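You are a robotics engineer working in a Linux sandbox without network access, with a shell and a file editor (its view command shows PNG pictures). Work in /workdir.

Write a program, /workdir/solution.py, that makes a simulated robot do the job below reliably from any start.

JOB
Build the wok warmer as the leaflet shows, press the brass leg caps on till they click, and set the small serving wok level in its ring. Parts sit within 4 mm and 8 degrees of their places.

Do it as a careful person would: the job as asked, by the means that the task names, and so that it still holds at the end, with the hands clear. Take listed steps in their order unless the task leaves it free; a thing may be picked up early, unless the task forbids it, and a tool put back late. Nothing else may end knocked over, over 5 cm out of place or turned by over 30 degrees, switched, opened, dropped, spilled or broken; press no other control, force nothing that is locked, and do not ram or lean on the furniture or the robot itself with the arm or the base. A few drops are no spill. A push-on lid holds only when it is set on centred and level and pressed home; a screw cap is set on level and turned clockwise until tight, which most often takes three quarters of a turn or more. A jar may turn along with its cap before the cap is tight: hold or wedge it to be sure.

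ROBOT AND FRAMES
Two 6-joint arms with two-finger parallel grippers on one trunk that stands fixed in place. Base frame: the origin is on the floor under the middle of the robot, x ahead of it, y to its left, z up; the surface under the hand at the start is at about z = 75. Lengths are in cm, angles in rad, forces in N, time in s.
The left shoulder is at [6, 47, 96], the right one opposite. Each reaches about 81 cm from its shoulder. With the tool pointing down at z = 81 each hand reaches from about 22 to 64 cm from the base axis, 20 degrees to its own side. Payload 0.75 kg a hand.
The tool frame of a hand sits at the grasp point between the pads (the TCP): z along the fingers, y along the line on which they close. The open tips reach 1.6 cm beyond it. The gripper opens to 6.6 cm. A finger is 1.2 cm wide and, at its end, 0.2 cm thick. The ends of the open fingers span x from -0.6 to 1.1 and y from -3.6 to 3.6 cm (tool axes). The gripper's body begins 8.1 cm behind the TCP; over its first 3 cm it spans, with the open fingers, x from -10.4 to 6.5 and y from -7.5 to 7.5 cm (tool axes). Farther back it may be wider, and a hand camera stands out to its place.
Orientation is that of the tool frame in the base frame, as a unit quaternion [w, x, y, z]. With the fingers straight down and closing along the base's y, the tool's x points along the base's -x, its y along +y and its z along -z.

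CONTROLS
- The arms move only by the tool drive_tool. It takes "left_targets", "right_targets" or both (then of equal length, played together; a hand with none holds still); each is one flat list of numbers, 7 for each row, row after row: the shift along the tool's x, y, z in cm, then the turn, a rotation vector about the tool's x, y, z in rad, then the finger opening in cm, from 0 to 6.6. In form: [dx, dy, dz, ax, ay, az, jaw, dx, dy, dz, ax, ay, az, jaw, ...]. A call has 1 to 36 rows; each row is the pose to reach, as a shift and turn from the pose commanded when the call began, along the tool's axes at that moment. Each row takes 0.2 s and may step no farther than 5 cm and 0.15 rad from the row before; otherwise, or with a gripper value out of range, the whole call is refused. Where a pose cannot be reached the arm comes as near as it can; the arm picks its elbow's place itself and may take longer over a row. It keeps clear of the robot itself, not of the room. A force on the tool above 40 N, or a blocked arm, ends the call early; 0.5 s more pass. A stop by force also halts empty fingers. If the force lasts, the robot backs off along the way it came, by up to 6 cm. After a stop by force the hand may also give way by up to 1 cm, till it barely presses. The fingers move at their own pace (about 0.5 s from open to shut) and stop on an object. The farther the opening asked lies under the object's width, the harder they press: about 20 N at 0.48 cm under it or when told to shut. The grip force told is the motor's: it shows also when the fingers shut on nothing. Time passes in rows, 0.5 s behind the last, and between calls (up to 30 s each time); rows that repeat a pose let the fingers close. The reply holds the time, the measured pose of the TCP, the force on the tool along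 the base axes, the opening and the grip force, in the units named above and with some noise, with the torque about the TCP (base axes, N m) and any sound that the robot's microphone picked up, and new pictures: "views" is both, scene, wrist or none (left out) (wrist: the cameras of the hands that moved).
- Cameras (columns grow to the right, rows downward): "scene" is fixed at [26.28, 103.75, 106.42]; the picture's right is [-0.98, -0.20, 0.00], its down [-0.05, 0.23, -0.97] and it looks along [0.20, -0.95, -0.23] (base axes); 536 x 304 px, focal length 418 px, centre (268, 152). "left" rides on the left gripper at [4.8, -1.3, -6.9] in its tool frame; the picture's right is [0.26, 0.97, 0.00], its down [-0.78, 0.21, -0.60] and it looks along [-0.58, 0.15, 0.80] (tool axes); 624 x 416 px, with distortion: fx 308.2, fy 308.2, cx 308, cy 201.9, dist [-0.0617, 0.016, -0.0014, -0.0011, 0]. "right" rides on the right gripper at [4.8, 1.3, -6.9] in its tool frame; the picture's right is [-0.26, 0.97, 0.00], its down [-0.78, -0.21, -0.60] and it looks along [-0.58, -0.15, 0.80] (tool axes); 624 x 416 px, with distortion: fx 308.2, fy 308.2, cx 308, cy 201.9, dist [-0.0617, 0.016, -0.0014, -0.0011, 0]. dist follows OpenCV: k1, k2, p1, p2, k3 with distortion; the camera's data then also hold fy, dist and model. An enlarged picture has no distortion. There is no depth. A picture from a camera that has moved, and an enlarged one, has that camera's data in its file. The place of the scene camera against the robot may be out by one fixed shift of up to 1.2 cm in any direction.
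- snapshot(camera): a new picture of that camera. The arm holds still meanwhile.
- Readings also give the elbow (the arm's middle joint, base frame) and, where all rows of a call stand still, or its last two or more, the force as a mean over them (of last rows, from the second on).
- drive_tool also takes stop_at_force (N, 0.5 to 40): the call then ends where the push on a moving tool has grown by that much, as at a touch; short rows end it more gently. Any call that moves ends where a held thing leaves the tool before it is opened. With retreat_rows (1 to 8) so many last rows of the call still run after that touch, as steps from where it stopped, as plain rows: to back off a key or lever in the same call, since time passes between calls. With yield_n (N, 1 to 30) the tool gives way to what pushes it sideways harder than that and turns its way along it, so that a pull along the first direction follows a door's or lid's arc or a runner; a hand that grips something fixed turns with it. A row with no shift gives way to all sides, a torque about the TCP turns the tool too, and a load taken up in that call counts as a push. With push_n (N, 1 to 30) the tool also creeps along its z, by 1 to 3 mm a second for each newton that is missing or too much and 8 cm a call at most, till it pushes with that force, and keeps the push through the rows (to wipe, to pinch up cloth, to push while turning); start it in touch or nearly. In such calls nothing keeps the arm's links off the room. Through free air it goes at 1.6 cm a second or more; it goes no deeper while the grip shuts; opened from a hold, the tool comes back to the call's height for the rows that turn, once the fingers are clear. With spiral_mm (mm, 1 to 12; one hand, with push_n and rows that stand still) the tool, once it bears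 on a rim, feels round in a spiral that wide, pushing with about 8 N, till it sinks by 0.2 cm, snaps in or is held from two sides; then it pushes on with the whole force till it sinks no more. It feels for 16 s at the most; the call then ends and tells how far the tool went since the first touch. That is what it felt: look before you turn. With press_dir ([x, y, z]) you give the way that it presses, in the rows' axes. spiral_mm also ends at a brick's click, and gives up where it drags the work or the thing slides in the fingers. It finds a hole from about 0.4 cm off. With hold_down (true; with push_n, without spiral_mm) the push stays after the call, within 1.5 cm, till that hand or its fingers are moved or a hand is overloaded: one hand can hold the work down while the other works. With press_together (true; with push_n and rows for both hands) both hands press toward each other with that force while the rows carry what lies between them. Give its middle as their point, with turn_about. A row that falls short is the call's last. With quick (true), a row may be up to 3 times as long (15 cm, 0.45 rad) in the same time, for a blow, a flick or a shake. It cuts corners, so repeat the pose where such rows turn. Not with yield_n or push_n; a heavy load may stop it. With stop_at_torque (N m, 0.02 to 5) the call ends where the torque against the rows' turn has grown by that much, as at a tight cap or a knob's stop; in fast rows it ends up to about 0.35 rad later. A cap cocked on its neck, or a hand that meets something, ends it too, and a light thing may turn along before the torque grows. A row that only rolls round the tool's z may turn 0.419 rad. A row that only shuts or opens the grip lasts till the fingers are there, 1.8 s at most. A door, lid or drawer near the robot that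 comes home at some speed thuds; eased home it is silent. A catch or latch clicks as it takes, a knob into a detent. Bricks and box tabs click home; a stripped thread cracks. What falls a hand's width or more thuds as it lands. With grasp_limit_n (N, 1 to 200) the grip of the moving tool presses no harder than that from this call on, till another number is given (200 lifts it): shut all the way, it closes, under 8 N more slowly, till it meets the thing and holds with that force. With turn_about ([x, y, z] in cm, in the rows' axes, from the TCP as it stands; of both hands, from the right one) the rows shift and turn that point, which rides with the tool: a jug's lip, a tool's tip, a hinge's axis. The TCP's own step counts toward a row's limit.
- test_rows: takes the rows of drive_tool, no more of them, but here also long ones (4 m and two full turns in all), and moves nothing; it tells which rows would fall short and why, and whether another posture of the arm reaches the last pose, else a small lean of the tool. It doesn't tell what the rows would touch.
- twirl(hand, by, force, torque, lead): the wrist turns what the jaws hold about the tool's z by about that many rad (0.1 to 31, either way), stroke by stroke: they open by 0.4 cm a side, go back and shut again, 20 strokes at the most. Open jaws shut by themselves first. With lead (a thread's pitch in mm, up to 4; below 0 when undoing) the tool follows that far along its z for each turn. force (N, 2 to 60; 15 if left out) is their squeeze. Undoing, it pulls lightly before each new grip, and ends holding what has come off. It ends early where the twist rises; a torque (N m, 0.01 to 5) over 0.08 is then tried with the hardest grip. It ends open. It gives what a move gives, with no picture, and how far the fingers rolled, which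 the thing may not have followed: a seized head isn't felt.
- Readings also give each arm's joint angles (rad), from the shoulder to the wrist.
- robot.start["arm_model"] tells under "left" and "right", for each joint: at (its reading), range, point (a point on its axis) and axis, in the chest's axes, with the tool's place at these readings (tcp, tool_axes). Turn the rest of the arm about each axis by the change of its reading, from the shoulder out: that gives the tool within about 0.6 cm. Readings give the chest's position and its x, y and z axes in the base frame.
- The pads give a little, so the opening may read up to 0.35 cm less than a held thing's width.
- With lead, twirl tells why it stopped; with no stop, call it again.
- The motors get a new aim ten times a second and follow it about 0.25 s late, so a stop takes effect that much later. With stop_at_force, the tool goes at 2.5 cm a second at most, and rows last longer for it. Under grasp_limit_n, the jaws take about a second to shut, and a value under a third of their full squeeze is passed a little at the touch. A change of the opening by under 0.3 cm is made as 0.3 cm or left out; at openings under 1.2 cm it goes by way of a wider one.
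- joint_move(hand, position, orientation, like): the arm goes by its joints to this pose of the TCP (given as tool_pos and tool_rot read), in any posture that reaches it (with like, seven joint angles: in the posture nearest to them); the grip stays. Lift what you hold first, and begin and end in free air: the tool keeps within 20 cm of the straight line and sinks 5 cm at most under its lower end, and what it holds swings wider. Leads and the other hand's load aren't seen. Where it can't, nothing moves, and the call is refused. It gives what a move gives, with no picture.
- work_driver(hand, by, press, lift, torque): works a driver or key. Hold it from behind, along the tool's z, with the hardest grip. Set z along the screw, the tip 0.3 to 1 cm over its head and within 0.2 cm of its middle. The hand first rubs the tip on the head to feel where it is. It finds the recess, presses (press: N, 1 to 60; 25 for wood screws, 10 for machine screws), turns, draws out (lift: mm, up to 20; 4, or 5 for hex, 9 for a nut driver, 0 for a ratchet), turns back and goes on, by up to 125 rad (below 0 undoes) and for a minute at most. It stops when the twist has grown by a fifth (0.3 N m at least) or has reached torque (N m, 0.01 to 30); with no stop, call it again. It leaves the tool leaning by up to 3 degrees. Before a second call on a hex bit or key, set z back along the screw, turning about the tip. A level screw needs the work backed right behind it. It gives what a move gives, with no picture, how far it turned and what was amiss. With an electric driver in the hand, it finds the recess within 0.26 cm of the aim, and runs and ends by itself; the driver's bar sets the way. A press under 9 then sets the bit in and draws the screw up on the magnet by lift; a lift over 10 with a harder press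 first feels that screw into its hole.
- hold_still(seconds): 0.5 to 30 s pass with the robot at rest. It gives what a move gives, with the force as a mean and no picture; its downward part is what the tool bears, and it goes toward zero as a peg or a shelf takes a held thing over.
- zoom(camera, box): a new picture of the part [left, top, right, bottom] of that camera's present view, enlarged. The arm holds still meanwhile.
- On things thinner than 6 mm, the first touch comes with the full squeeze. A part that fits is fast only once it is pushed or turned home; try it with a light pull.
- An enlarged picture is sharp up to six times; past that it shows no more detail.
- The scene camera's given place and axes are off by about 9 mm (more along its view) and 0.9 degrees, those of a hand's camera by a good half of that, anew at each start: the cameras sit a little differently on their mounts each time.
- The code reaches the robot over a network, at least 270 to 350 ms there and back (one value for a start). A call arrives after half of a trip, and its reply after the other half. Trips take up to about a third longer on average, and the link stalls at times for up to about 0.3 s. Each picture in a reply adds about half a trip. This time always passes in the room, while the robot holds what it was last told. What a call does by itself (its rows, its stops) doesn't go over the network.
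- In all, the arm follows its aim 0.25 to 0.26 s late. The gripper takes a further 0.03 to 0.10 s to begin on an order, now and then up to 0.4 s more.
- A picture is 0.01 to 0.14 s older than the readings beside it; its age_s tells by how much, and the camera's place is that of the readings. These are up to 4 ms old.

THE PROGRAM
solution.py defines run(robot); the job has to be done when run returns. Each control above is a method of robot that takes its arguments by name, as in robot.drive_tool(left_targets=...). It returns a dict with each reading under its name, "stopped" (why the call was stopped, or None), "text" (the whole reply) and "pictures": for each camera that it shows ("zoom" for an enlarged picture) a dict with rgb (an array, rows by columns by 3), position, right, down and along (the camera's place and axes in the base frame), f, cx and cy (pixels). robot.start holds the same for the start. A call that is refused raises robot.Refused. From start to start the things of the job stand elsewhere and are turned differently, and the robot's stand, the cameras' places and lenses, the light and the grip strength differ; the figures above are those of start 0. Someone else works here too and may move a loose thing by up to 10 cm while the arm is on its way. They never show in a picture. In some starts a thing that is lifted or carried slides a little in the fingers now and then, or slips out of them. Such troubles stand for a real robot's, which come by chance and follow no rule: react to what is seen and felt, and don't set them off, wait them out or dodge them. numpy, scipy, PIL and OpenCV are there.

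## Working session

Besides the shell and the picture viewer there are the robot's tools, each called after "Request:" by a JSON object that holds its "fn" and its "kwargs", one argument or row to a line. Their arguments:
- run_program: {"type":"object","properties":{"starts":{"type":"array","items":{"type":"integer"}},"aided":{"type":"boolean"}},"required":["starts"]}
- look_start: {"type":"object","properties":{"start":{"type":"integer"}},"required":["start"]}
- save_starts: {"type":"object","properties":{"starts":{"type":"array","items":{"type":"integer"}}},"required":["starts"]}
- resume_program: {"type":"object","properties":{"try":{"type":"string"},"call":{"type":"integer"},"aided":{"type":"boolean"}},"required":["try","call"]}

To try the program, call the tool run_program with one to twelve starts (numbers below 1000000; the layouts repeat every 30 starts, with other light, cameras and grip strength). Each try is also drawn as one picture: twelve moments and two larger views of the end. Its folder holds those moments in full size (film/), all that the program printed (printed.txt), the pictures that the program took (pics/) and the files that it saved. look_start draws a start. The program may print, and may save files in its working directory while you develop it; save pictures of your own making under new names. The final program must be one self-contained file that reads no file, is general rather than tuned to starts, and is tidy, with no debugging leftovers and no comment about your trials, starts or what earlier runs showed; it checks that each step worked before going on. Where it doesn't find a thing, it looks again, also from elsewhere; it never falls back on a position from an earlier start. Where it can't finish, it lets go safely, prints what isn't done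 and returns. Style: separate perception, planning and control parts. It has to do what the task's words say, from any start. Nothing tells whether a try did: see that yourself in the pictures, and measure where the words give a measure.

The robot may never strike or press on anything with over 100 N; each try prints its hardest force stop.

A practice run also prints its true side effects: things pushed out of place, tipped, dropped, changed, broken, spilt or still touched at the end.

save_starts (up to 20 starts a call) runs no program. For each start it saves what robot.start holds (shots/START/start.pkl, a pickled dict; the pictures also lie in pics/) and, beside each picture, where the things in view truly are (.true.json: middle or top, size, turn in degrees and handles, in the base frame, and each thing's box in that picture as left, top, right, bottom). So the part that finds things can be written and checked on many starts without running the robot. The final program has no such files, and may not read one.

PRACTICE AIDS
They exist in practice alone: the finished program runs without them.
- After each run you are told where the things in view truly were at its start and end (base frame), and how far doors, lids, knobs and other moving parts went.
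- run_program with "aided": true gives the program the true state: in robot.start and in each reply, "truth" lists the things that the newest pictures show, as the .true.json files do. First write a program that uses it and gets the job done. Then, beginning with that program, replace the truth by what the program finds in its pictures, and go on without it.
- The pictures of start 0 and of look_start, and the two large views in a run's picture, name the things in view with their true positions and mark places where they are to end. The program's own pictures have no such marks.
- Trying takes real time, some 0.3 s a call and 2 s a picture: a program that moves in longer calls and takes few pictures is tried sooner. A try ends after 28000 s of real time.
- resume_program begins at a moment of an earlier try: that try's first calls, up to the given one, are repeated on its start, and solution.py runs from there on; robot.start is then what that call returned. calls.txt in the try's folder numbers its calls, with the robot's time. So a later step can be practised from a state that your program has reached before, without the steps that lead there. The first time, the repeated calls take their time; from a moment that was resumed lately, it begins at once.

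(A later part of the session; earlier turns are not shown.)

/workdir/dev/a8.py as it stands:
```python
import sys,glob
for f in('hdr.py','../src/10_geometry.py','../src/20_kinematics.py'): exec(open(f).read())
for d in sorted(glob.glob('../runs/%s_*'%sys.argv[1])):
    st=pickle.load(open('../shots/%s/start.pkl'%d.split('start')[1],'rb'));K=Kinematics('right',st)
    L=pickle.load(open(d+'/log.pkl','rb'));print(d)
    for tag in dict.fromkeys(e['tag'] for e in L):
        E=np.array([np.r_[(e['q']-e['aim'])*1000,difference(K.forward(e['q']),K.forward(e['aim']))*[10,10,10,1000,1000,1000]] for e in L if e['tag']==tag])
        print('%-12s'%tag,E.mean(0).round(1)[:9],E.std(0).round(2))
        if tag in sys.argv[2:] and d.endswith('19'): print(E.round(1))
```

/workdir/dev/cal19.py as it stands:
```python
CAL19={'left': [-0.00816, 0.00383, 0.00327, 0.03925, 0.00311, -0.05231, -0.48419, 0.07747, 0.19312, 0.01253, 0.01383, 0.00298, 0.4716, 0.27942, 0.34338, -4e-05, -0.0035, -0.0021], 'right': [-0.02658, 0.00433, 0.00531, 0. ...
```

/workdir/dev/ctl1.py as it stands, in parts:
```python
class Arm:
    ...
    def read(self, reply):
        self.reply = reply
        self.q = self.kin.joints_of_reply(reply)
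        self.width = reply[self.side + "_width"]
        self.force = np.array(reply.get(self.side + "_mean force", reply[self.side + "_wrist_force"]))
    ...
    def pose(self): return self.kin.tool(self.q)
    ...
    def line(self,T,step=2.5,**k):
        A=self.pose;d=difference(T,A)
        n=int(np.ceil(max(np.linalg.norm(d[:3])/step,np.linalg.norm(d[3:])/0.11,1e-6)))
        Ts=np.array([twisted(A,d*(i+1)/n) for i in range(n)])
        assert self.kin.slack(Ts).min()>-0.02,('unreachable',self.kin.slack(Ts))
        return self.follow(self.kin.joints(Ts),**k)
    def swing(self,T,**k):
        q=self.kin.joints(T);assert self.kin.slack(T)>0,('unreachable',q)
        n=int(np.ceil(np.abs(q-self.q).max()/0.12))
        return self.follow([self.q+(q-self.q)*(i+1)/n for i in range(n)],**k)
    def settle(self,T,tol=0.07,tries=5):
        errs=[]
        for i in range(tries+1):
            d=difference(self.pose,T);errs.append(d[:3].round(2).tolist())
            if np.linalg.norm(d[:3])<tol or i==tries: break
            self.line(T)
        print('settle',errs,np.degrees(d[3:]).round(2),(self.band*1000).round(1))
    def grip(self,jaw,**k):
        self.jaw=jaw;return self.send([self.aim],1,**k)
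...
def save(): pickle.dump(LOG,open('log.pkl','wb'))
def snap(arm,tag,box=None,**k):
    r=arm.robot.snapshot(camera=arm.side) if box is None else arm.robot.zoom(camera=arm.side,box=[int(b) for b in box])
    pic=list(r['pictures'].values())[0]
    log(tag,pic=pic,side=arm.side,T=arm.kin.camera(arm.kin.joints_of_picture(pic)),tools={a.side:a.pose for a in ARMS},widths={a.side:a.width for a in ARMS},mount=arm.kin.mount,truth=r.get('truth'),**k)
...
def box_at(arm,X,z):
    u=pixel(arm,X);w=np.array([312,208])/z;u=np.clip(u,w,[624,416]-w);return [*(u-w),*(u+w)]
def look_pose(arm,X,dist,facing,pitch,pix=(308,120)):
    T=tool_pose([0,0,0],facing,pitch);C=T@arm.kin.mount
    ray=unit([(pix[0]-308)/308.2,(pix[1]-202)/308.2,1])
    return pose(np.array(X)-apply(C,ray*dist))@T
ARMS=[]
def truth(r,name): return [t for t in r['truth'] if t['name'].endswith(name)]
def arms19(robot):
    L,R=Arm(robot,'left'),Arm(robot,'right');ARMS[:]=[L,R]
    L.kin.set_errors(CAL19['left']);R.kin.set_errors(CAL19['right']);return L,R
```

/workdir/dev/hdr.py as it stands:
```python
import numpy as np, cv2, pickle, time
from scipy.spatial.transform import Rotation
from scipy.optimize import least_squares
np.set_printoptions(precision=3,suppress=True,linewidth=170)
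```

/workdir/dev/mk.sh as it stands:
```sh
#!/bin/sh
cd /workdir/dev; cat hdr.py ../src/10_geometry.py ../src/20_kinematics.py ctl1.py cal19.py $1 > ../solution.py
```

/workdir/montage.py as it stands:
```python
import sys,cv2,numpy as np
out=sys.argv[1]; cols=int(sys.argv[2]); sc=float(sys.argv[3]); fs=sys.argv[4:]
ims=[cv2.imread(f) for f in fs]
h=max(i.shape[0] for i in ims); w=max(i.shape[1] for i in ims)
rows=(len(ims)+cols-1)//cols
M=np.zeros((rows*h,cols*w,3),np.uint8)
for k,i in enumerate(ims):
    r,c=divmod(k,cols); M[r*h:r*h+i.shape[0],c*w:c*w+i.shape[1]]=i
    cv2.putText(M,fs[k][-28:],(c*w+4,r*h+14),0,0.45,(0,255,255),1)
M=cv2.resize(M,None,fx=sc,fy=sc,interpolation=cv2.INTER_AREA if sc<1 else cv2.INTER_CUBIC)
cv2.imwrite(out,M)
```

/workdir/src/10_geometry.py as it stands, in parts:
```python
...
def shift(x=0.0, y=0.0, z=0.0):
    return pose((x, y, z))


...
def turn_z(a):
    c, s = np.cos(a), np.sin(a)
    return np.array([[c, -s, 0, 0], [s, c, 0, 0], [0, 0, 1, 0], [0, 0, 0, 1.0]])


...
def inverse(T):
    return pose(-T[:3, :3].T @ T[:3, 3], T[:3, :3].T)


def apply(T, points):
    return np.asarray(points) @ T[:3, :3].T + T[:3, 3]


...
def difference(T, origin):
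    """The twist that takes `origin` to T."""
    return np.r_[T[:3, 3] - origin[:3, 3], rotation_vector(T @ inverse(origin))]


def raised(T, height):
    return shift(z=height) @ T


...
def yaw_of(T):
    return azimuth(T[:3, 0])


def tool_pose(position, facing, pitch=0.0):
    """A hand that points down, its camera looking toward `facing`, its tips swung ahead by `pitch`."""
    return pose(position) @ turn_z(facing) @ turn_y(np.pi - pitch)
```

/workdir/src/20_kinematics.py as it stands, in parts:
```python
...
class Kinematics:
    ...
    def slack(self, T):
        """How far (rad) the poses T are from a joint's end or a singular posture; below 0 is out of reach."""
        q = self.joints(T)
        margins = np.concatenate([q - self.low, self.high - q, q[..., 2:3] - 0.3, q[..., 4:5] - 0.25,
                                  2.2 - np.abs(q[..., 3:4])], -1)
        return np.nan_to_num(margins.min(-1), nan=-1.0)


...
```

Request:
{"fn": "run_program", "kwargs": {
  "starts": [19,11],
  "aided": true
}}

```text
start 19: the program crashed; ended at 127 s after 46 calls; force stops 0; side effects: none; picture: runs/010_start19/film.png
truly, at the start (base frame, cm): iron warmer base middle [38.8, 7.3, 76.1], turned -95.0 degrees; burner holder middle [31.4, -24.9, 77.0], turned 168.0 degrees; blue fuel cell middle [50.8, -8.8, 77.6], turned 95.0 degrees; brass flame collar middle [44.4, -30.5, 76.5], turned -86.0 degrees; green wind plate middle [53.9, -13.8, 78.7], turned 4.0 degrees; green wind plate middle [54.8, -27.8, 78.7], turned 4.0 degrees; warmer leg middle [62.7, -11.3, 80.6], turned -86.0 degrees; warmer leg middle [63.1, -17.2, 80.6], turned -86.0 degrees; warmer leg middle [63.5, -23.2, 80.6], turned -86.0 degrees; warmer leg middle [63.9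, -29.2, 80.6], turned -86.0 degrees; black wok ring middle [39.3, 35.2, 77.4], turned -94.0 degrees; small serving wok middle [59.7, 33.6, 79.0], turned -94.0 degrees; brass leg cap middle [35.3, -13.0, 76.6], turned -86.0 degrees; brass leg cap middle [43.3, -16.5, 76.6], turned -55.0 degrees; brass leg cap middle [50.4, -23.9, 76.6], turned 41.0 degrees; brass leg cap middle [63.9, -33.4, 76.6], turned 93.0 degrees
truly, at the end (base frame, cm): iron warmer base middle [38.8, 7.3, 76.1], turned -95.0 degrees; burner holder middle [31.4, -24.9, 77.0], turned 168.0 degrees; blue fuel cell middle [50.8, -8.8, 77.6], turned 95.0 degrees; brass flame collar middle [44.4, -30.5, 76.5], turned -86.0 degrees; green wind plate middle [53.9, -13.8, 78.7], turned 4.0 degrees; green wind plate middle [54.8, -27.8, 78.7], turned 4.0 degrees; warmer leg middle [62.7, -11.3, 80.6], turned -86.0 degrees; warmer leg middle [63.1, -17.2, 80.6], turned -86.0 degrees; warmer leg middle [63.5, -23.2, 80.6], turned -86.0 degrees; warmer leg middle [63.9, -29.2, 80.6], turned -86.0 degrees; black wok ring middle [39.3, 35.2, 77.4], turned -94.0 degrees; small serving wok middle [59.7, 33.6, 79.0], turned -94.0 degrees; brass leg cap middle [35.3, -13.0, 76.6], turned -86.0 degrees; brass leg cap middle [43.3, -16.5, 76.6], turned -55.0 degrees; warmer parts board middle [49.3, -21.1, 76.0], turned -86.0 degrees; serving wok board middle [49.3, 34.4, 76.0], turned -94.0 degrees
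Traceback (most recent call last):
  File "solution.py", line 313, in run
    try: body(robot)
         ~~~~^^^^^^^
  File "solution.py", line 334, in body
    R.send([q0+D,q0+D]+[q0+D*(1-(i+1)/4) for i in range(4)],1)
    ~~~~~~^^^^^^^^^^^^^^^^^^^^^^^^^^^^^^^^^^^^^^^^^^^^^^^^^^^^
  File "solution.py", line 248, in send
    reply=self.robot.drive_tool(**{self.side+"_targets":[float(v) for r in rows for v in r]},**options)
Refused: row 1 steps farther than a row can; nothing moved

start 11: the program crashed; ended at 129 s after 46 calls; force stops 0; side effects: none; picture: runs/010_start11/film.png
truly, at the start (base frame, cm): iron warmer base middle [51.1, 2.4, 76.1], turned 172.0 degrees; burner holder middle [41.3, -17.5, 77.2], turned -90.0 degrees; blue fuel cell middle [41.3, -26.5, 77.6], turned -90.0 degrees; brass flame collar middle [33.1, -29.9, 76.5], turned 47.0 degrees; green wind plate middle [51.8, -19.5, 78.7], turned 0.0 degrees; green wind plate middle [51.8, -26.5, 78.7], turned 0.0 degrees; green wind plate middle [51.8, -33.5, 78.7], turned 0.0 degrees; warmer leg middle [60.8, -17.5, 80.6], turned -90.0 degrees; warmer leg middle [60.8, -23.5, 80.6], turned -90.0 degrees; warmer leg middle [60.8, -29.5, 80.6], turned -90.0 degrees; warmer leg middle [60.8, -35.5, 80.6], turned -90.0 degrees; black wok ring middle [39.6, 29.3, 77.4], turned -91.0 degrees; small serving wok middle [60.1, 28.8, 79.0], turned -91.0 degrees; brass leg cap middle [32.1, -21.0, 76.6], turned 129.0 degrees; brass leg cap middle [65.5, -23.7, 75.7], turned -43.0 degrees; brass leg cap middle [26.9, -38.8, 75.7], turned 65.0 degrees
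truly, at the end (base frame, cm): iron warmer base middle [51.1, 2.4, 76.1], turned 172.0 degrees; burner holder middle [41.3, -17.5, 77.2], turned -90.0 degrees; blue fuel cell middle [41.3, -26.5, 77.6], turned -90.0 degrees; green wind plate middle [51.8, -19.5, 78.7], turned 0.0 degrees; green wind plate middle [51.8, -26.5, 78.7], turned 0.0 degrees; green wind plate middle [51.8, -33.5, 78.7], turned 0.0 degrees; warmer leg middle [60.8, -17.5, 80.6], turned -90.0 degrees; warmer leg middle [60.8, -23.5, 80.6], turned -90.0 degrees; warmer leg middle [60.8, -29.5, 80.6], turned -90.0 degrees; warmer leg middle [60.8, -35.5, 80.6], turned -90.0 degrees; black wok ring middle [39.6, 29.3, 77.4], turned -91.0 degrees; small serving wok middle [60.1, 28.8, 79.0], turned -91.0 degrees; brass leg cap middle [65.5, -23.7, 75.7], turned -43.0 degrees; brass leg cap middle [53.8, -15.9, 76.6], turned 30.0 degrees; serving wok board middle [49.6, 29.1, 76.0], turned -91.0 degrees; warmer parts board middle [46.8, -26.5, 76.0], turned -90.0 degrees
Traceback (most recent call last):
  File "solution.py", line 313, in run
    try: body(robot)
         ~~~~^^^^^^^
  File "solution.py", line 334, in body
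    R.send([q0+D,q0+D]+[q0+D*(1-(i+1)/4) for i in range(4)],1)
    ~~~~~~^^^^^^^^^^^^^^^^^^^^^^^^^^^^^^^^^^^^^^^^^^^^^^^^^^^^
  File "solution.py", line 248, in send
    reply=self.robot.drive_tool(**{self.side+"_targets":[float(v) for r in rows for v in r]},**options)
Refused: row 1 steps farther than a row can; nothing moved
```

```bash
cd /workdir/dev && python3 a8.py 010 same descent0.15 rest side0
```

```text
../runs/010_start11
slow         [ -0.7 -12.2  -3.6   5.6  -0.4   8.4   0.3   1.3   8.5] [1.56 1.87 3.19 2.61 2.53 3.2  0.58 0.6  0.5  1.37 1.38 2.27]
slow2        [ -1.1 -10.6  -8.9   5.4   4.5   9.3   0.8   1.5   9.1] [1.57 2.28 4.94 1.98 3.61 3.75 0.75 0.63 0.8  1.26 1.78 2.67]
same         [ -1.6 -11.   -7.1   5.9   3.    5.5   0.9   1.2   8.8] [2.1  2.21 4.13 2.58 3.62 4.99 0.82 0.66 1.02 1.86 1.23 2.66]
dither       [-3.1  5.5 -1.8  1.4  0.8  5.6  1.4 -0.8 -2.6] [2.03 1.88 3.72 3.88 3.17 5.18 0.88 0.8  0.92 2.84 2.74 4.  ]
descent0.15  [ -2.7 -10.7  -8.7   5.7   4.3   3.5   1.7   1.1   9.1] [0.26 1.18 2.06 0.53 1.83 0.94 0.2  0.21 0.66 0.8  0.58 0.51]
../runs/010_start19
slow         [ -3.9 -13.7  -3.4   3.5  -1.    1.8   2.2   0.2   9.4] [1.07 1.7  2.68 1.77 1.97 3.67 0.37 0.45 0.42 0.93 0.94 1.99]
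slow2        [ -3.  -13.6  -2.9   1.8  -0.8   7.2   1.9   0.2   9.2] [0.61 1.87 2.97 2.37 3.61 3.28 0.3  0.54 0.36 3.34 1.13 2.19]
same         [ -4.1 -12.4  -5.9   4.9  -0.2   1.6   2.4   0.6   9.5] [1.1  1.99 3.02 2.83 2.41 3.91 0.46 0.4  0.72 1.91 2.   2.65]
[[ -2.3 -14.6  -6.8  -1.3   2.4   5.1   2.2   0.6  11.   17.   -9.3  -6.5]
 [ -5.   -9.2  -7.5   3.4   0.4  -1.1   3.2   0.4   8.2  15.2  -6.4  -5. ]
 [ -2.8 -12.1  -5.6   5.1  -1.    1.4   1.8   1.1   9.3  18.8  -5.2  -5.4]
 [ -4.8 -13.1  -5.8   7.7   0.6  -5.3   2.3   0.5   9.8  17.9  -5.5  -2.3]
 [ -4.8 -12.5  -5.8   6.5  -1.2   4.3   2.6   0.6   9.6  21.1  -3.5 -10.3]
 [ -3.5 -10.6  -9.    6.4   0.8   6.4   2.2   1.4   9.5  21.1  -2.3 -10.9]
 [ -3.6 -15.8   1.5   3.4  -5.8   4.7   1.8   0.    9.2  20.3  -6.1  -8.2]
 [ -5.6 -11.5  -8.2   7.8   2.   -2.4   2.9   0.5   9.7  18.3  -4.1  -5.7]]
dither       [-5.4  1.2  2.3 -1.1 -3.2  2.3  2.7 -1.9 -1.3] [1.68 1.89 5.54 2.45 3.79 3.93 1.04 0.76 1.43 1.96 3.11 2.01]
descent0.15  [ -5.1 -13.2  -2.5   4.9   0.1  -2.6   2.5  -0.4   8.6] [0.18 1.69 2.48 0.63 1.68 1.24 0.31 0.31 0.59 1.33 1.05 0.9 ]
[[ -5.1 -15.8   2.    4.7  -3.1  -0.6   2.1  -0.9   8.7  16.5  -5.3  -5.7]
 [ -4.9 -15.8   0.4   5.   -1.8  -0.8   2.1  -0.7   9.2  16.9  -5.4  -5.5]
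 [ -4.9 -12.4  -1.5   6.1   0.6  -2.2   2.   -0.6   7.7  13.6  -3.   -4.8]
 [ -5.2 -12.   -4.7   5.8   0.8  -2.6   2.7  -0.    8.7  15.6  -4.8  -4.7]
 [ -4.8 -14.3  -2.3   4.6   0.   -2.3   2.4  -0.3   9.2  15.7  -6.   -4.2]
 [ -5.1 -14.2  -3.    4.9   0.5  -2.7   2.5  -0.3   9.4  15.8  -6.   -4.2]
 [ -5.  -11.6  -4.1   4.9   2.6  -2.9   2.4  -0.4   8.   12.6  -4.2  -4. ]
 [ -5.2 -10.7  -7.3   4.7   2.4  -3.3   3.    0.2   8.8  14.5  -5.9  -3.8]
 [ -5.3 -11.9  -1.7   3.6  -1.4  -3.3   2.8  -0.5   7.7  13.5  -6.3  -3.4]
 [ -5.4 -13.3  -3.3   5.    0.2  -5.2   2.8  -0.2   8.9  14.8  -6.7  -2.5]]
```

```bash
cd /workdir && ls runs/005_start0/pics/*.png | tr '\n' ' ' | sed 's#runs/005_start0/pics/##g'; echo; cat dev/e1.py; python3 - <<'EOF'
import pickle
for s in range(0,30,3):
    d=pickle.load(open(f'shots/{s}/start.pkl','rb'));print(s,d['left_tool_pos'],d['right_tool_pos'],d['left_tool_rot'],d['right_tool_rot'])
print(d.keys())
EOF
```

```text
000_left.png 000_right.png 000_scene.png 002_left.png 003_zoom.png 005_left.png 006_zoom.png 007_left.png 009_zoom.png 010_left.png 011_zoom.png 012_left.png 014_zoom.png 015_left.png 016_zoom.png 017_left.png 017_scene.png 018_left.png 019_zoom.png 020_left.png 022_zoom.png 023_left.png 024_zoom.png 025_left.png 027_zoom.png 029_right.png 031_zoom.png 032_right.png 033_zoom.png 034_right.png 036_zoom.png 037_right.png 038_zoom.png 039_right.png 041_zoom.png 042_right.png 043_zoom.png 
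def run(robot):
    L=Arm(robot,'left');R=Arm(robot,'right')
    log('start',robot.start)
    B=np.array(truth(robot.start,'base')[0]['centre'])
    R.go([38,-30,100],DOWN)
    # base from several sides
    for yaw,dz,tilt in [(0,14,0),(0,9,.5),(0.8,14,0.3),(-0.8,14,0.3),(-1.57,14,0.3),(-1.57,6,-0.3)]:
        Rt=Rz(yaw)@Ry(tilt)@DOWN
        cam=np.array([4.8,-1.3,-6.9]);al=np.array([-0.58,0.15,0.80])
        p=B-Rt@(cam+al*(dz+8))
        L.go(p,Rt,hold=3,views='wrist')
        print(L.r['text'])
        r=robot.zoom(camera='left',box=[156,104,468,312]);log('zoom',r)
    L.go([35,30,100],DOWN,views='both')
    for name in ['ring','serving']:
        T=np.array([t for t in robot.start['truth'] if t['name'].endswith('ring') and name=='ring' or name!='ring' and name in t['name']][0]['centre'])
        for yaw,dz,tilt in [(0,16,0.3),(0,12,-0.3)]:
            Rt=Rz(yaw)@Ry(tilt)@DOWN
            p=T-Rt@(cam+al*(dz+8))
            L.go(p,Rt,hold=3,views='wrist')
            r=robot.zoom(camera='left',box=[156,104,468,312]);log('zoom',r)
    L.go([35,30,100],DOWN)
    cam=np.array([4.8,1.3,-6.9]);al=np.array([-0.58,-0.15,0.80])
    for name,dz in [('holder',8),('cell',8),('collar',8),('cap',5),('plate',10),('warmer leg',12)]:
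        T=np.array(truth(robot.start,name)[0]['centre'])
        Rt=DOWN
        p=T-Rt@(cam+al*(dz+8))
        R.go(p,Rt,hold=3,views='wrist')
        r=robot.zoom(camera='right',box=[204,132,420,276]);log('zoom',r)
    save()
0 [32.2, 14.52, 100.26] [34.06, -8.97, 100.3] [-0.005, 0.001, 1.0, 0.007] [-0.005, -0.003, 1.0, -0.006]
3 [33.33, 11.45, 100.3] [44.17, -33.21, 98.23] [-0.005, 0.001, 1.0, 0.006] [-0.006, -0.001, 1.0, -0.003]
6 [34.61, 6.58, 101.13] [36.15, -25.67, 108.26] [-0.005, 0.002, 1.0, 0.007] [-0.005, -0.002, 1.0, -0.005]
9 [34.84, 4.75, 96.03] [35.52, -21.96, 106.51] [-0.005, 0.003, 1.0, 0.007] [-0.006, -0.002, 1.0, -0.005]
12 [34.85, 4.61, 96.05] [37.07, -25.41, 102.94] [-0.005, 0.003, 1.0, 0.007] [-0.006, -0.001, 1.0, -0.005]
15 [35.04, 3.31, 98.69] [33.53, -28.79, 107.18] [-0.004, 0.003, 1.0, 0.007] [-0.005, -0.001, 1.0, -0.003]
18 [32.75, 13.28, 104.54] [33.58, -10.8, 103.06] [-0.005, 0.002, 1.0, 0.007] [-0.004, -0.002, 1.0, -0.006]
21 [34.86, 4.81, 98.71] [35.36, -22.12, 99.61] [-0.005, 0.003, 1.0, 0.007] [-0.005, -0.002, 1.0, -0.004]
24 [33.74, 10.35, 101.61] [26.65, -11.15, 107.89] [-0.005, 0.002, 1.0, 0.006] [-0.004, -0.002, 1.0, -0.007]
27 [34.94, 3.86, 96.01] [36.46, -20.35, 103.49] [-0.006, 0.003, 1.0, 0.007] [-0.005, -0.004, 1.0, -0.004]
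dict_keys(['stopped', 'text', 't', 'left_tool_pos', 'left_tool_rot', 'left_wrist_force', 'left_torque', 'left_width', 'left_grasp_force', 'left_joint angles', 'left_elbow', 'right_tool_pos', 'right_tool_rot', 'right_wrist_force', 'right_torque', 'right_width', 'right_grasp_force', 'right_joint angles', 'right_elbow', 'chest position', 'chest axes', 'pictures', 'arm_model'])
```

```bash
cd /workdir/runs/005_start0/pics && python3 /workdir/montage.py /workdir/m.png 3 1.0 031_zoom.png 033_zoom.png 036_zoom.png 038_zoom.png 041_zoom.png 043_zoom.png 022_zoom.png 025_left.png 027_zoom.png
```

```text
(no output)
```

View /workdir/m.png

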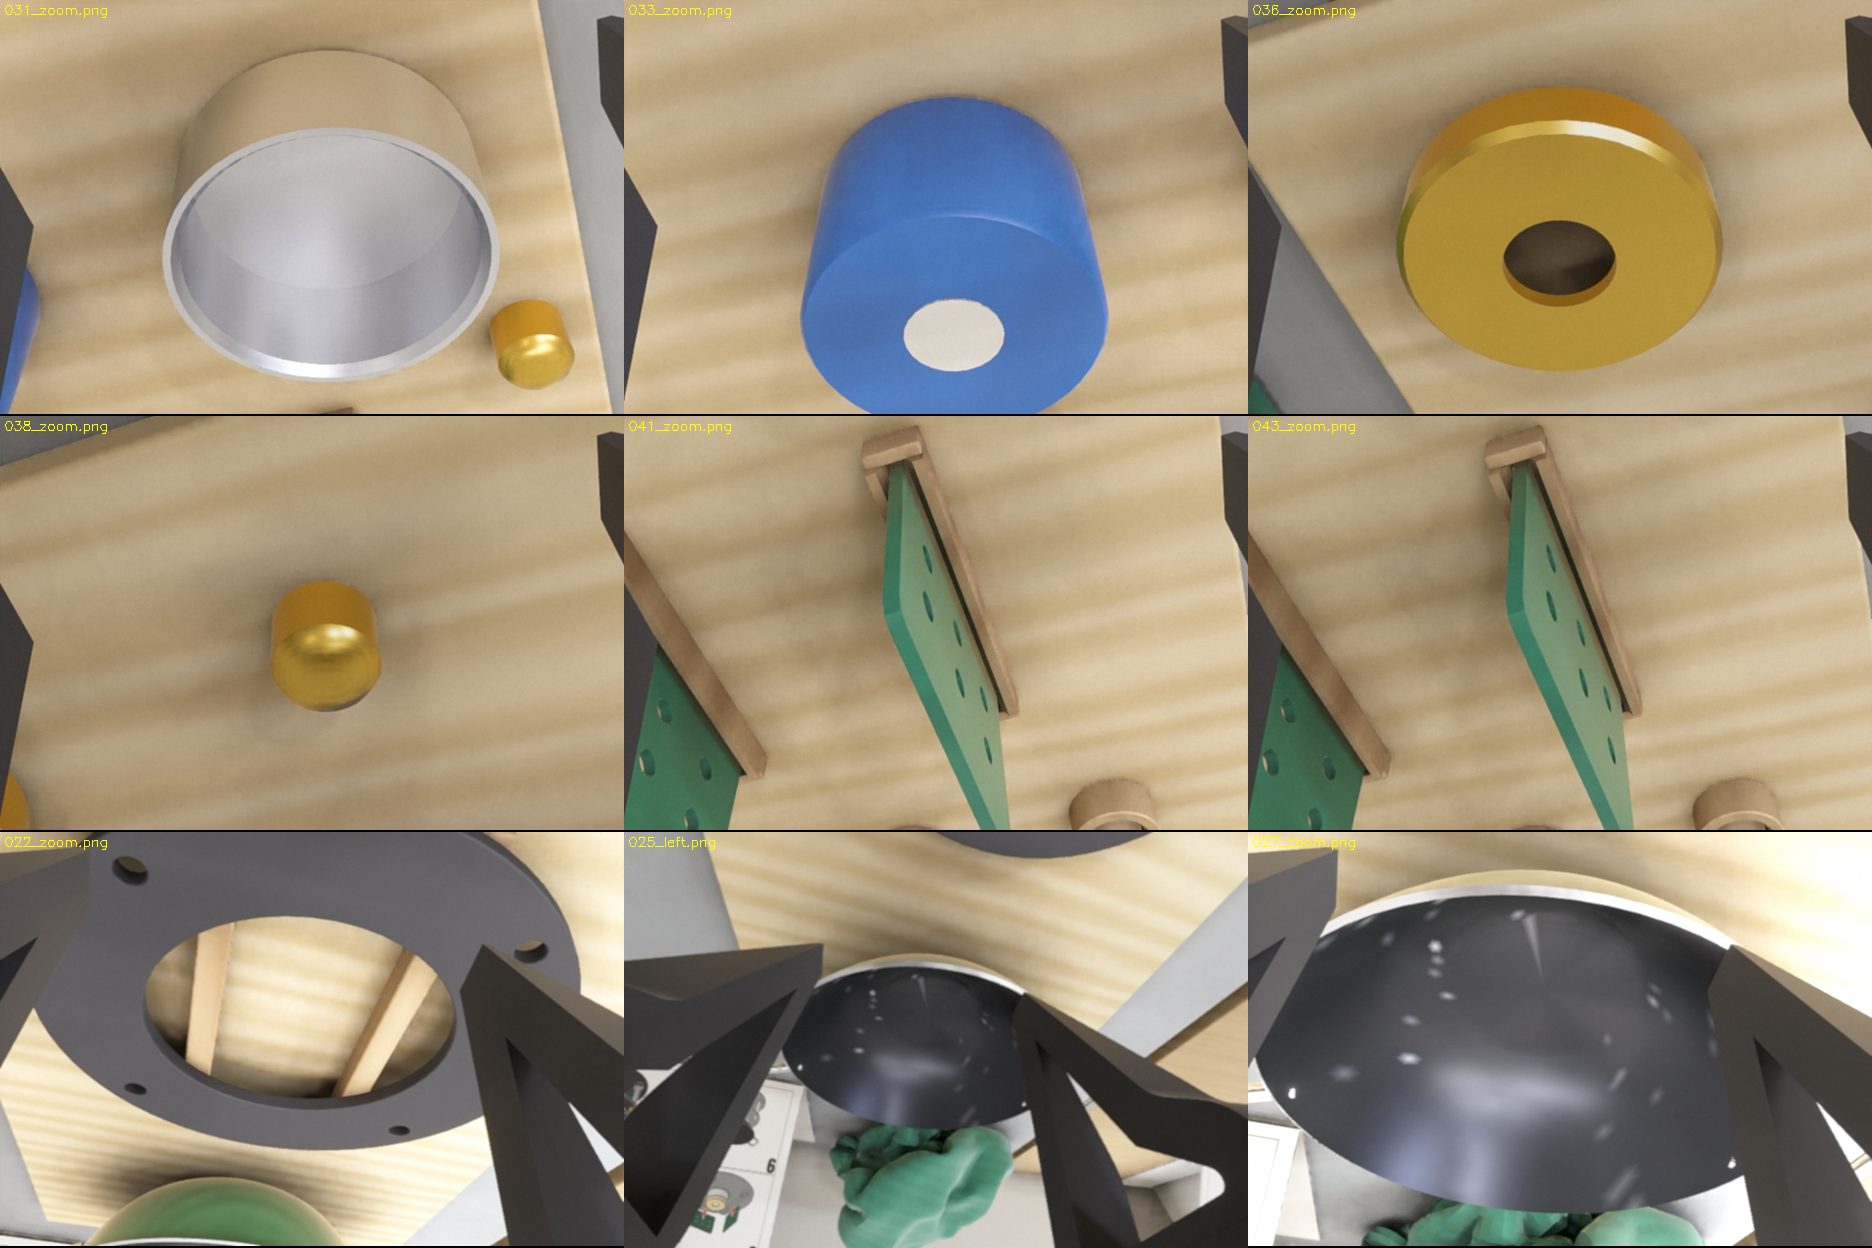

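```bash
cd /workdir/dev && cat > e6.py <<'EOF'
import os,traceback
def run(robot):
    for k in range(3):
        try: os.mkdir('/tmp/claim_e6_%d'%k);break
        except OSError: pass
    else: k=0
    print('experiment',k)
    try: [shows,drag,ringwok][k](robot)
    except Exception: print(traceback.format_exc()[-500:])
    finally: save()
def where(arm,name,X,facing,pitch):
    arm.swing(tool_pose(np.array(X)+[0,0,9],facing,pitch))
    r=arm.robot.snapshot(camera=arm.side)
    t=min(truth(r,name),key=lambda t:np.linalg.norm(np.array(t['centre'][:2])-X[:2]),default=None)
    print(name,t and (t['centre'],t['yaw'],t['tilt']));return t
def shows(robot):
    L,R=arms19(robot);L.swing(tool_pose([30,30,100],-0.5))
    def show(tag,X0):
        for T in(tool_pose([42,-10,98],1.3,0.5),tool_pose([42,-10,98],1.0,1.5)):
            R.swing(T,hold=2);X=apply(R.pose,X0)
            L.swing(look_pose(L,X,22,-1.1,1.25,(308,120)),hold=2)
            snap(L,tag,box_at(L,X,2 if tag!='cap' else 6));snap(R,tag+'_own')
        L.swing(tool_pose([30,30,100],-0.5))
    for tag,name,X,facing,pitch,X0,jaw in(('leg','warmer leg',[63.5,-23.2,82.8],0.4,0.5,[1.2,0,2],3.5),('plate','plate',[54.3,-20.8,81.0],np.radians(4),0.0,[0,0,2],3),
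            ('cap','cap',[35.3,-13.0,77.75],0.8,0,[0,0,1.3],4),('collar','collar',[44.4,-30.5,77.65],1.5,0,[0,0,1.3],6.6),('holder','holder',[31.4,-24.9,78],0.8,0,[0,0,1.3],6.6)):
        R.swing(tool_pose([42,-20,98],0.8,0.2));R.grip(jaw)
        t=where(R,name,np.array(X),facing,pitch)
        if t and np.linalg.norm(np.array(t['centre'][:2])-X[:2])>1: X=[*t['centre'][:2],X[2]] if tag not in('plate',) else X
        T=tool_pose(X,facing,pitch)
        R.line(raised(T,4));R.settle(raised(T,4),0.12,2);R.line(T,step=1);R.settle(T,0.12,1);snap(R,tag+'_at')
        R.grip(0);print(tag,R.width,R.reply['right_grasp_force']);T=R.pose
        R.line(raised(T,2),step=.7);R.line(raised(T,12))
        show(tag,X0)
        R.swing(raised(T,12));R.line(raised(T,2.5));R.settle(raised(T,1.8),0.1,3);R.line(T,step=.5);print('back',difference(R.pose,T),R.force)
        R.grip(jaw);R.line(raised(T,10))
def drag(robot):
    L,R=arms19(robot);L.swing(tool_pose([30,30,100],-0.5))
    t=where(R,'base',np.array([38.8,5,80]),1.0,0.4);t=where(R,'base',np.array([*t['centre'][:2],76])+[-2,-3,0],1.0,0.5)
    for i in range(2):
        B=pose([*t['centre'][:2],75])@turn_z(np.radians(t['yaw']))
        G=tool_pose([5.8,0,2.85],np.pi/2,0.4);T=B@G
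        print(R.kin.slack(T),T[:3,3]);R.grip(4)
        R.swing(raised(T,6));R.settle(raised(T,3),.12,2);t2=truth(robot.snapshot(camera='right'),'base')[0];print(t2['centre'],t2['yaw'])
        if t2['centre']==t['centre']: break
        t=t2
    R.line(T,step=1);R.settle(T,.12,1);snap(R,'at');R.grip(0);print(R.width,R.force)
    for dx,dy,a in((4,0,0),(4,0,.4),(6,0,.8),(3,-3,1.0)):
        B2=shift(dx,dy)@B@turn_z(a);R.line(B2@G,step=1)
        t2=truth(robot.snapshot(camera='right'),'base')[0];print('want',B2[:2,3],np.degrees(yaw_of(B2)).round(),'by hand',(R.pose@inverse(G))[:3,3],np.degrees(yaw_of(R.pose@inverse(G))).round(1),'true',t2['centre'],t2['yaw'],t2['tilt'],R.force,R.width)
    T=R.pose
    for h in(.5,1,2,3):
        R.line(raised(T,h),step=.5,free=False);t2=truth(robot.snapshot(camera='right'),'base')[0];print('lift',h,R.pose[2,3]-T[2,3],t2['centre'],t2['tilt'],R.force,R.width)
    R.line(T,step=.5,free=False);R.grip(4);R.line(raised(T,10))
def ringwok(robot):
    L,R=arms19(robot);R.swing(tool_pose([30,-30,100],0.5))
    for name,X,r,z,jaw in(('ring',[39.3,35.2,77],7.1,78.0,6.6),('serving wok',[59.7,33.6,79],8.0,81.3,4)):
        t=where(L,name,np.array(X)+[-7,0,5],-0.3,0.2);c=np.array(t['centre'])
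        snap(L,name+'_far')
        T=tool_pose([c[0]-r,c[1],z],-np.pi/2,0);L.grip(jaw)
        L.swing(raised(T,7));L.settle(raised(T,4),.12,2);t2=truth(robot.snapshot(camera='left'),name);print(t2[:1])
        if t2 and t2[0]['centre']!=t['centre']: c=t2[0]['centre'];T=tool_pose([c[0]-r,c[1],z],-np.pi/2,0);L.line(raised(T,4))
        L.line(T,step=1);snap(L,name+'_at');L.grip(0);print(L.width,L.force,difference(L.pose,T));snap(L,name+'_shut')
        for h in(2,5,10):
            L.line(raised(T,h),step=.7,hold=3);t2=truth(robot.snapshot(camera='left'),name);print('lift',h,difference(L.pose,raised(T,h)),[(t['centre'],t['tilt']) for t in t2],L.force,L.width)
        snap(L,name+'_up');robot.hold_still(seconds=8);print([(t['centre'],t['tilt']) for t in truth(robot.snapshot(camera='left'),name)])
        X=apply(L.pose@inverse(T),c);R.swing(look_pose(R,X,60,1.1,1.4,(308,120)),hold=2);snap(R,name+'_side',box_at(R,X,3));R.swing(tool_pose([30,-30,100],0.5))
        L.line(raised(T,.1),step=1);L.grip(jaw);L.line(raised(T,12))
EOF
./mk.sh e6.py; rm -rf /tmp/claim_e6_*
```

```text
(no output)
```

Request:
{"fn": "run_program", "kwargs": {
  "starts": [19,19,19],
  "aided": true
}}

```text
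start 19: the program ran to its end; ended at 26 s after 15 calls; force stops 0; side effects: wm leg2 is still touched; picture: runs/011_start19/film.png
truly, at the start (base frame, cm): iron warmer base middle [38.8, 7.3, 76.1], turned -95.0 degrees; burner holder middle [31.4, -24.9, 77.0], turned 168.0 degrees; blue fuel cell middle [50.8, -8.8, 77.6], turned 95.0 degrees; brass flame collar middle [44.4, -30.5, 76.5], turned -86.0 degrees; green wind plate middle [53.9, -13.8, 78.7], turned 4.0 degrees; green wind plate middle [54.8, -27.8, 78.7], turned 4.0 degrees; warmer leg middle [62.7, -11.3, 80.6], turned -86.0 degrees; warmer leg middle [63.1, -17.2, 80.6], turned -86.0 degrees; warmer leg middle [63.5, -23.2, 80.6], turned -86.0 degrees; warmer leg middle [63.9, -29.2, 80.6], turned -86.0 degrees; black wok ring middle [39.3, 35.2, 77.4], turned -94.0 degrees; small serving wok middle [59.7, 33.6, 79.0], turned -94.0 degrees; brass leg cap middle [35.3, -13.0, 76.6], turned -86.0 degrees; brass leg cap middle [43.3, -16.5, 76.6], turned -55.0 degrees; brass leg cap middle [50.4, -23.9, 76.6], turned 41.0 degrees; brass leg cap middle [63.9, -33.4, 76.6], turned 93.0 degrees
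truly, at the end (base frame, cm): iron warmer base middle [38.8, 7.3, 76.1], turned -95.0 degrees; burner holder middle [31.4, -24.9, 77.0], turned 168.0 degrees; blue fuel cell middle [50.8, -8.8, 77.6], turned 95.0 degrees; brass flame collar middle [44.4, -30.5, 76.5], turned -86.0 degrees; green wind plate middle [53.9, -13.8, 78.7], turned 4.0 degrees; green wind plate middle [54.8, -27.8, 78.7], turned 4.0 degrees; warmer leg middle [62.7, -11.3, 80.6], turned -86.0 degrees; warmer leg middle [63.1, -17.2, 80.6], turned -86.0 degrees; warmer leg middle [42.0, -10.0, 96.1], turned -36.0 degrees; warmer leg middle [63.9, -29.2, 80.6], turned -86.0 degrees; black wok ring middle [39.3, 35.2, 77.4], turned -94.0 degrees; small serving wok middle [59.7, 33.6, 79.0], turned -94.0 degrees; brass leg cap middle [35.3, -13.0, 76.6], turned -86.0 degrees; brass leg cap middle [43.3, -16.5, 76.6], turned -55.0 degrees; warmer parts board middle [49.3, -21.1, 76.0], turned -86.0 degrees; serving wok board middle [49.3, 34.4, 76.0], turned -94.0 degrees
experiment 0
warmer leg ([63.5, -23.2, 80.6], -86.0, 0)
settle [[-0.03, 0.25, 0.0], [-0.17, 0.1, -0.15], [0.37, -0.03, 0.5]] [ 0.07 -0.69  0.06] [ 2.4 13.   6.4  2.4  3.5  3. ]
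settle [[-0.07, 0.02, -0.12], [-0.08, 0.03, -0.16]] [-0.28  0.21 -0.26] [ 2.4 13.   5.6  1.5  2.9  5.1]
leg 1.27 32.6
~~~~~~~~~^^^^^^^
  File "solution.py", line 344, in shows
    show(tag,X0)
    ~~~~^^^^^^^^
  File "solution.py", line 332, in show
    L.swing(look_pose(L,X,22,-1.1,1.25,(308,120)),hold=2)
    ~~~~~~~^^^^^^^^^^^^^^^^^^^^^^^^^^^^^^^^^^^^^^^^^^^^^^
  File "solution.py", line 279, in swing
    q=self.kin.joints(T);assert self.kin.slack(T)>0,('unreachable',q)
                                ^^^^^^^^^^^^^^^^^^^
AssertionError: ('unreachable', array([ 0.961,  0.23 ,  2.088,  2.778,  0.446, -2.839]))
```

```bash
cd /workdir/dev && cat >> ctl1.py <<'EOF'
def near_look(arm,X,dist,facing,pitch,pix=(308,120)):
    c=[(df*df+dp*dp+(dd/20)**2,look_pose(arm,X,dist+dd,facing+df,pitch+dp,pix)) for df in np.arange(-.6,.61,.15) for dp in np.arange(-.8,.41,.1) for dd in(-5,0,5,10)]
    return min([x for x in c if arm.kin.slack(x[1])>.05],key=lambda x:x[0])[1]
EOF
python3 - <<'EOF'
s=open('e6.py').read()
s=s.replace('look_pose(','near_look(')
a=s.index('    for k in range(3)');b=s.index('    finally')
s=s[:a]+'''    for f in(drag,ringwok,shows):
        try: f(robot)
        except Exception: print(traceback.format_exc()[-400:]);break
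    save()
'''+s[s.index('def where'):]
s=s.replace('L,R=arms19(robot)','L,R=ARMS or arms19(robot)')
open('e6.py','w').write(s)
EOF
./mk.sh e6.py
```

```text
(no output)
```

Request:
{"fn": "run_program", "kwargs": {
  "starts": [19],
  "aided": true
}}

```text
start 19: the program ran to its end; ended at 187 s after 106 calls; force stops 0; side effects: wm leg2 is still touched; picture: runs/012_start19/film.png
truly, at the start (base frame, cm): iron warmer base middle [38.8, 7.3, 76.1], turned -95.0 degrees; burner holder middle [31.4, -24.9, 77.0], turned 168.0 degrees; blue fuel cell middle [50.8, -8.8, 77.6], turned 95.0 degrees; brass flame collar middle [44.4, -30.5, 76.5], turned -86.0 degrees; green wind plate middle [53.9, -13.8, 78.7], turned 4.0 degrees; green wind plate middle [54.8, -27.8, 78.7], turned 4.0 degrees; warmer leg middle [62.7, -11.3, 80.6], turned -86.0 degrees; warmer leg middle [63.1, -17.2, 80.6], turned -86.0 degrees; warmer leg middle [63.5, -23.2, 80.6], turned -86.0 degrees; warmer leg middle [63.9, -29.2, 80.6], turned -86.0 degrees; black wok ring middle [39.3, 35.2, 77.4], turned -94.0 degrees; small serving wok middle [59.7, 33.6, 79.0], turned -94.0 degrees; brass leg cap middle [35.3, -13.0, 76.6], turned -86.0 degrees; brass leg cap middle [43.3, -16.5, 76.6], turned -55.0 degrees; brass leg cap middle [50.4, -23.9, 76.6], turned 41.0 degrees; brass leg cap middle [63.9, -33.4, 76.6], turned 93.0 degrees
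truly, at the end (base frame, cm): iron warmer base middle [43.7, 3.1, 76.1], turned -44.0 degrees; burner holder middle [31.4, -24.9, 77.0], turned 168.0 degrees; blue fuel cell middle [50.8, -8.8, 77.6], turned 95.0 degrees; brass flame collar middle [44.4, -30.5, 76.5], turned -86.0 degrees; green wind plate middle [53.9, -13.8, 78.7], turned 4.0 degrees; green wind plate middle [54.3, -20.8, 78.7], turned 4.0 degrees; green wind plate middle [54.8, -27.8, 78.7], turned 4.0 degrees; warmer leg middle [62.7, -11.3, 80.6], turned -86.0 degrees; warmer leg middle [63.1, -17.2, 80.6], turned -86.0 degrees; warmer leg middle [41.9, -10.1, 96.2], turned -36.0 degrees; warmer leg middle [63.9, -29.2, 80.6], turned -86.0 degrees; black wok ring middle [38.7, 35.0, 77.4], turned -94.0 degrees; small serving wok middle [59.0, 34.0, 79.0], turned -89.0 degrees; brass leg cap middle [63.9, -33.4, 76.6], turned 93.0 degrees; warmer parts board middle [49.3, -21.1, 76.0], turned -86.0 degrees; serving wok board middle [49.3, 34.4, 76.0], turned -94.0 degrees
35.2, 77.4], -94.0, 0)
settle [[0.24, -0.08, 2.86], [-0.12, 0.13, -0.12], [0.1, 0.09, 0.14]] [ 0.11 -0.43  0.36] [ 3.1 12.2  7.9  1.8  3.5  1.5]
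[{'name': 'black wok ring', 'centre': [39.3, 35.2, 77.4], 'size': [17.8, 17.8, 0.6], 'yaw': -94.0, 'tilt': 0, 'foot_top_z': [77.1, 77.7]}]
3.51 [-0.62  0.36  2.39] [-0.23  -0.038 -0.167  0.003  0.004  0.002]
lift 2 [-0.012 -0.16  -0.003 -0.002 -0.003 -0.008] [([38.9, 35.0, 79.6], 0)] [ 1.11 -1.   -8.46] 3.51
lift 5 [-0.124  0.082  0.035  0.     0.007 -0.003] [([38.8, 35.3, 82.6], 0)] [ 0.58 -0.62 -7.92] 3.51
lift 10 [ 0.062  0.014  0.001  0.003 -0.003  0.003] [([39.0, 35.2, 87.6], 0)] [ 1.68 -0.22 -7.44] 3.51
[([39.1, 35.2, 87.8], 0)]
STOP None t angles: [1.827, 0.461, 0.0, 2.234, -1.848, 1.138, 2.477]
right_elbow: [1.3, -28.9, 120.19]
right hand out of reach, approached as far as the arm can: row 21 (row 21: the arm would meet the robot's body; short by 2.5 cm and 0.087 rad)
right joints allow a turn about the tool's z of: [0.524, -0.524]
chest position: [0.02, 0.02, 95.99]
chest axes: [[1.0, 0.0, 0.0], [0.0, 1.0, 0.0], [0.0, 0.0, 1.0]]
serving wok ([59.7, 33.6, 79.0], -94.0, 0)
settle [[0.01, -0.19, 3.05], [-0.03, 0.07, -0.17], [-0.03, 0.09, -0.07]] [-0.01 -0.02  0.15] [ 3.  11.5  7.5  2.9  3.5  2.5]
[{'name': 'small serving wok', 'centre': [59.7, 33.6, 79.0], 'size': [22.6, 16.7, 6.3], 'yaw': -94.0, 'tilt': 0, 'foot_top_z': [75.9, 82.1]}]
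0.97 [ 0.66 -0.41  4.34] [ 0.232 -0.198  0.055 -0.001 -0.009 -0.005]
lift 2 [ 0.494 -0.193  0.559 -0.007 -0.025 -0.001] [([59.2, 34.0, 79.7], 13)] [ 5.06 -1.43 -1.04] 0.53
lift 5 [-0.182  0.022 -0.214 -0.002  0.008  0.004] [([57.5, 34.3, 80.2], 27)] [ 2.31 -0.67 -2.1 ] 0.28
lift 10 [-0.355  0.063 -0.786  0.004  0.024  0.003] [([56.8, 34.4, 84.1], 33)] [ 2.24 -0.71 -6.36] 0.24
[([56.9, 34.3, 84.4], 32)]
warmer leg ([63.5, -23.2, 80.6], -86.0, 0)
settle [[-0.23, 0.23, -0.26], [-0.15, 0.11, -0.23], [0.15, -0.05, -0.04]] [ 0.31 -0.19  0.01] [ 2.2 13.5  9.2  1.9  4.2  3.4]
settle [[0.08, -0.21, 0.35], [-0.17, 0.02, -0.26]] [-0.17  0.44  0.61] [ 2.2 14.5  9.2  1.5  4.2  1.5]
leg 1.27 33.5
, in shows
    show(tag,X0)
    ~~~~^^^^^^^^
  File "solution.py", line 330, in show
    R.swing(T,hold=2);X=apply(R.pose,X0)
    ~~~~~~~^^^^^^^^^^
  File "solution.py", line 279, in swing
    q=self.kin.joints(T);assert self.kin.slack(T)>0,('unreachable',q)
                                ^^^^^^^^^^^^^^^^^^^
AssertionError: ('unreachable', array([ 0.711,  0.283,  2.203,  2.672,  0.872, -2.93 ]))
```

```bash
cd /workdir/runs/012_start19 && head -14 printed.txt | cut -c1-250; ls pics/*.png | tr '\n' ' ' | sed 's#pics/##g'; python3 - <<'EOF'
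import pickle,cv2,numpy as np
L=pickle.load(open('log.pkl','rb'));print([(i,e['tag']) for i,e in enumerate(L)])
ims=[e['pic']['rgb'] for e in L]
ims=[cv2.resize(i,(468,312),interpolation=cv2.INTER_AREA) for i in ims]
while len(ims)%4: ims.append(ims[0]*0)
cv2.imwrite('/workdir/m.png',np.vstack([np.hstack(ims[i:i+4]) for i in range(0,len(ims),4)])[...,::-1])
EOF
```

```text
base ([38.8, 7.3, 76.1], -95.0, 0)
base ([38.8, 7.3, 76.1], -95.0, 0)
0.2762121349839237 [38.294  1.522 77.85 ]
settle [[-0.03, 0.18, 3.37], [0.01, -0.01, -0.12], [-0.09, -0.07, -0.34]] [-0.07  0.15  0.04] [ 3.  13.4  8.8  2.9  4.2  3. ]
[38.8, 7.3, 76.1] -95.0
settle [[-0.11, -0.18, 0.03], [-0.02, 0.07, 0.02]] [ 0.05 -0.01  0.26] [ 3.  13.5  8.8  3.2  4.2  3. ]
1.18 [-3.18 -4.33  4.11]
want [42.8  7.3] -95.0 by hand [40.321  8.526 74.929] -92.0 true [40.1, 8.7, 76.1] -90.0 0 [-15.3 -18.6   3.1] 1.18
want [42.8  7.3] -72.0 by hand [42.731  7.872 75.05 ] -73.7 true [42.6, 8.0, 76.1] -73.0 0 [ 2.1 13.8 -3.1] 1.18
want [44.8  7.3] -49.0 by hand [45.076  7.195 75.042] -51.3 true [45.3, 7.5, 76.1] -54.0 0 [-15.5 -10.7  -0.2] 1.25
want [41.8  4.3] -38.0 by hand [43.57   3.442 75.015] -40.2 true [44.0, 4.0, 76.1] -46.0 0 [13.9 18.7 -9.2] 1.32
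lift 0.5 0.02228532968219099 [43.8, 3.6, 76.1] 0 [  9.4  13.2 -10. ] 1.33
lift 1 0.040083162924545945 [43.6, 3.3, 76.1] 0 [  0.8   3.1 -15.8] 1.34
lift 2 0.10323812203799321 [43.5, 3.0, 76.1] 0 [ -1.9   0.1 -19.9] 1.34
000_left.png 000_right.png 000_scene.png 004_right.png 006_right.png 012_right.png 016_right.png 019_right.png 022_right.png 024_right.png 026_right.png 029_right.png 031_right.png 034_right.png 036_right.png 044_left.png 045_left.png 051_left.png 054_left.png 056_left.png 058_left.png 061_left.png 064_left.png 065_left.png 068_left.png 071_zoom.png 079_left.png 080_left.png 087_left.png 089_left.png 091_left.png 094_left.png 096_left.png 099_left.png 100_left.png 103_left.png 105_zoom.png 116_right.png 123_right.png 130_zoom.png 131_right.png [(0, 'at'), (1, 'ring_far'), (2, 'ring_at'), (3, 'ring_shut'), (4, 'ring_up'), (5, 'ring_side'), (6, 'serving wok_far'), (7, 'serving wok_at'), (8, 'serving wok_shut'), (9, 'serving wok_up'), (10, 'serving wok_side'), (11, 'leg_at'), (12, 'leg'), (13, 'leg_own')]
```

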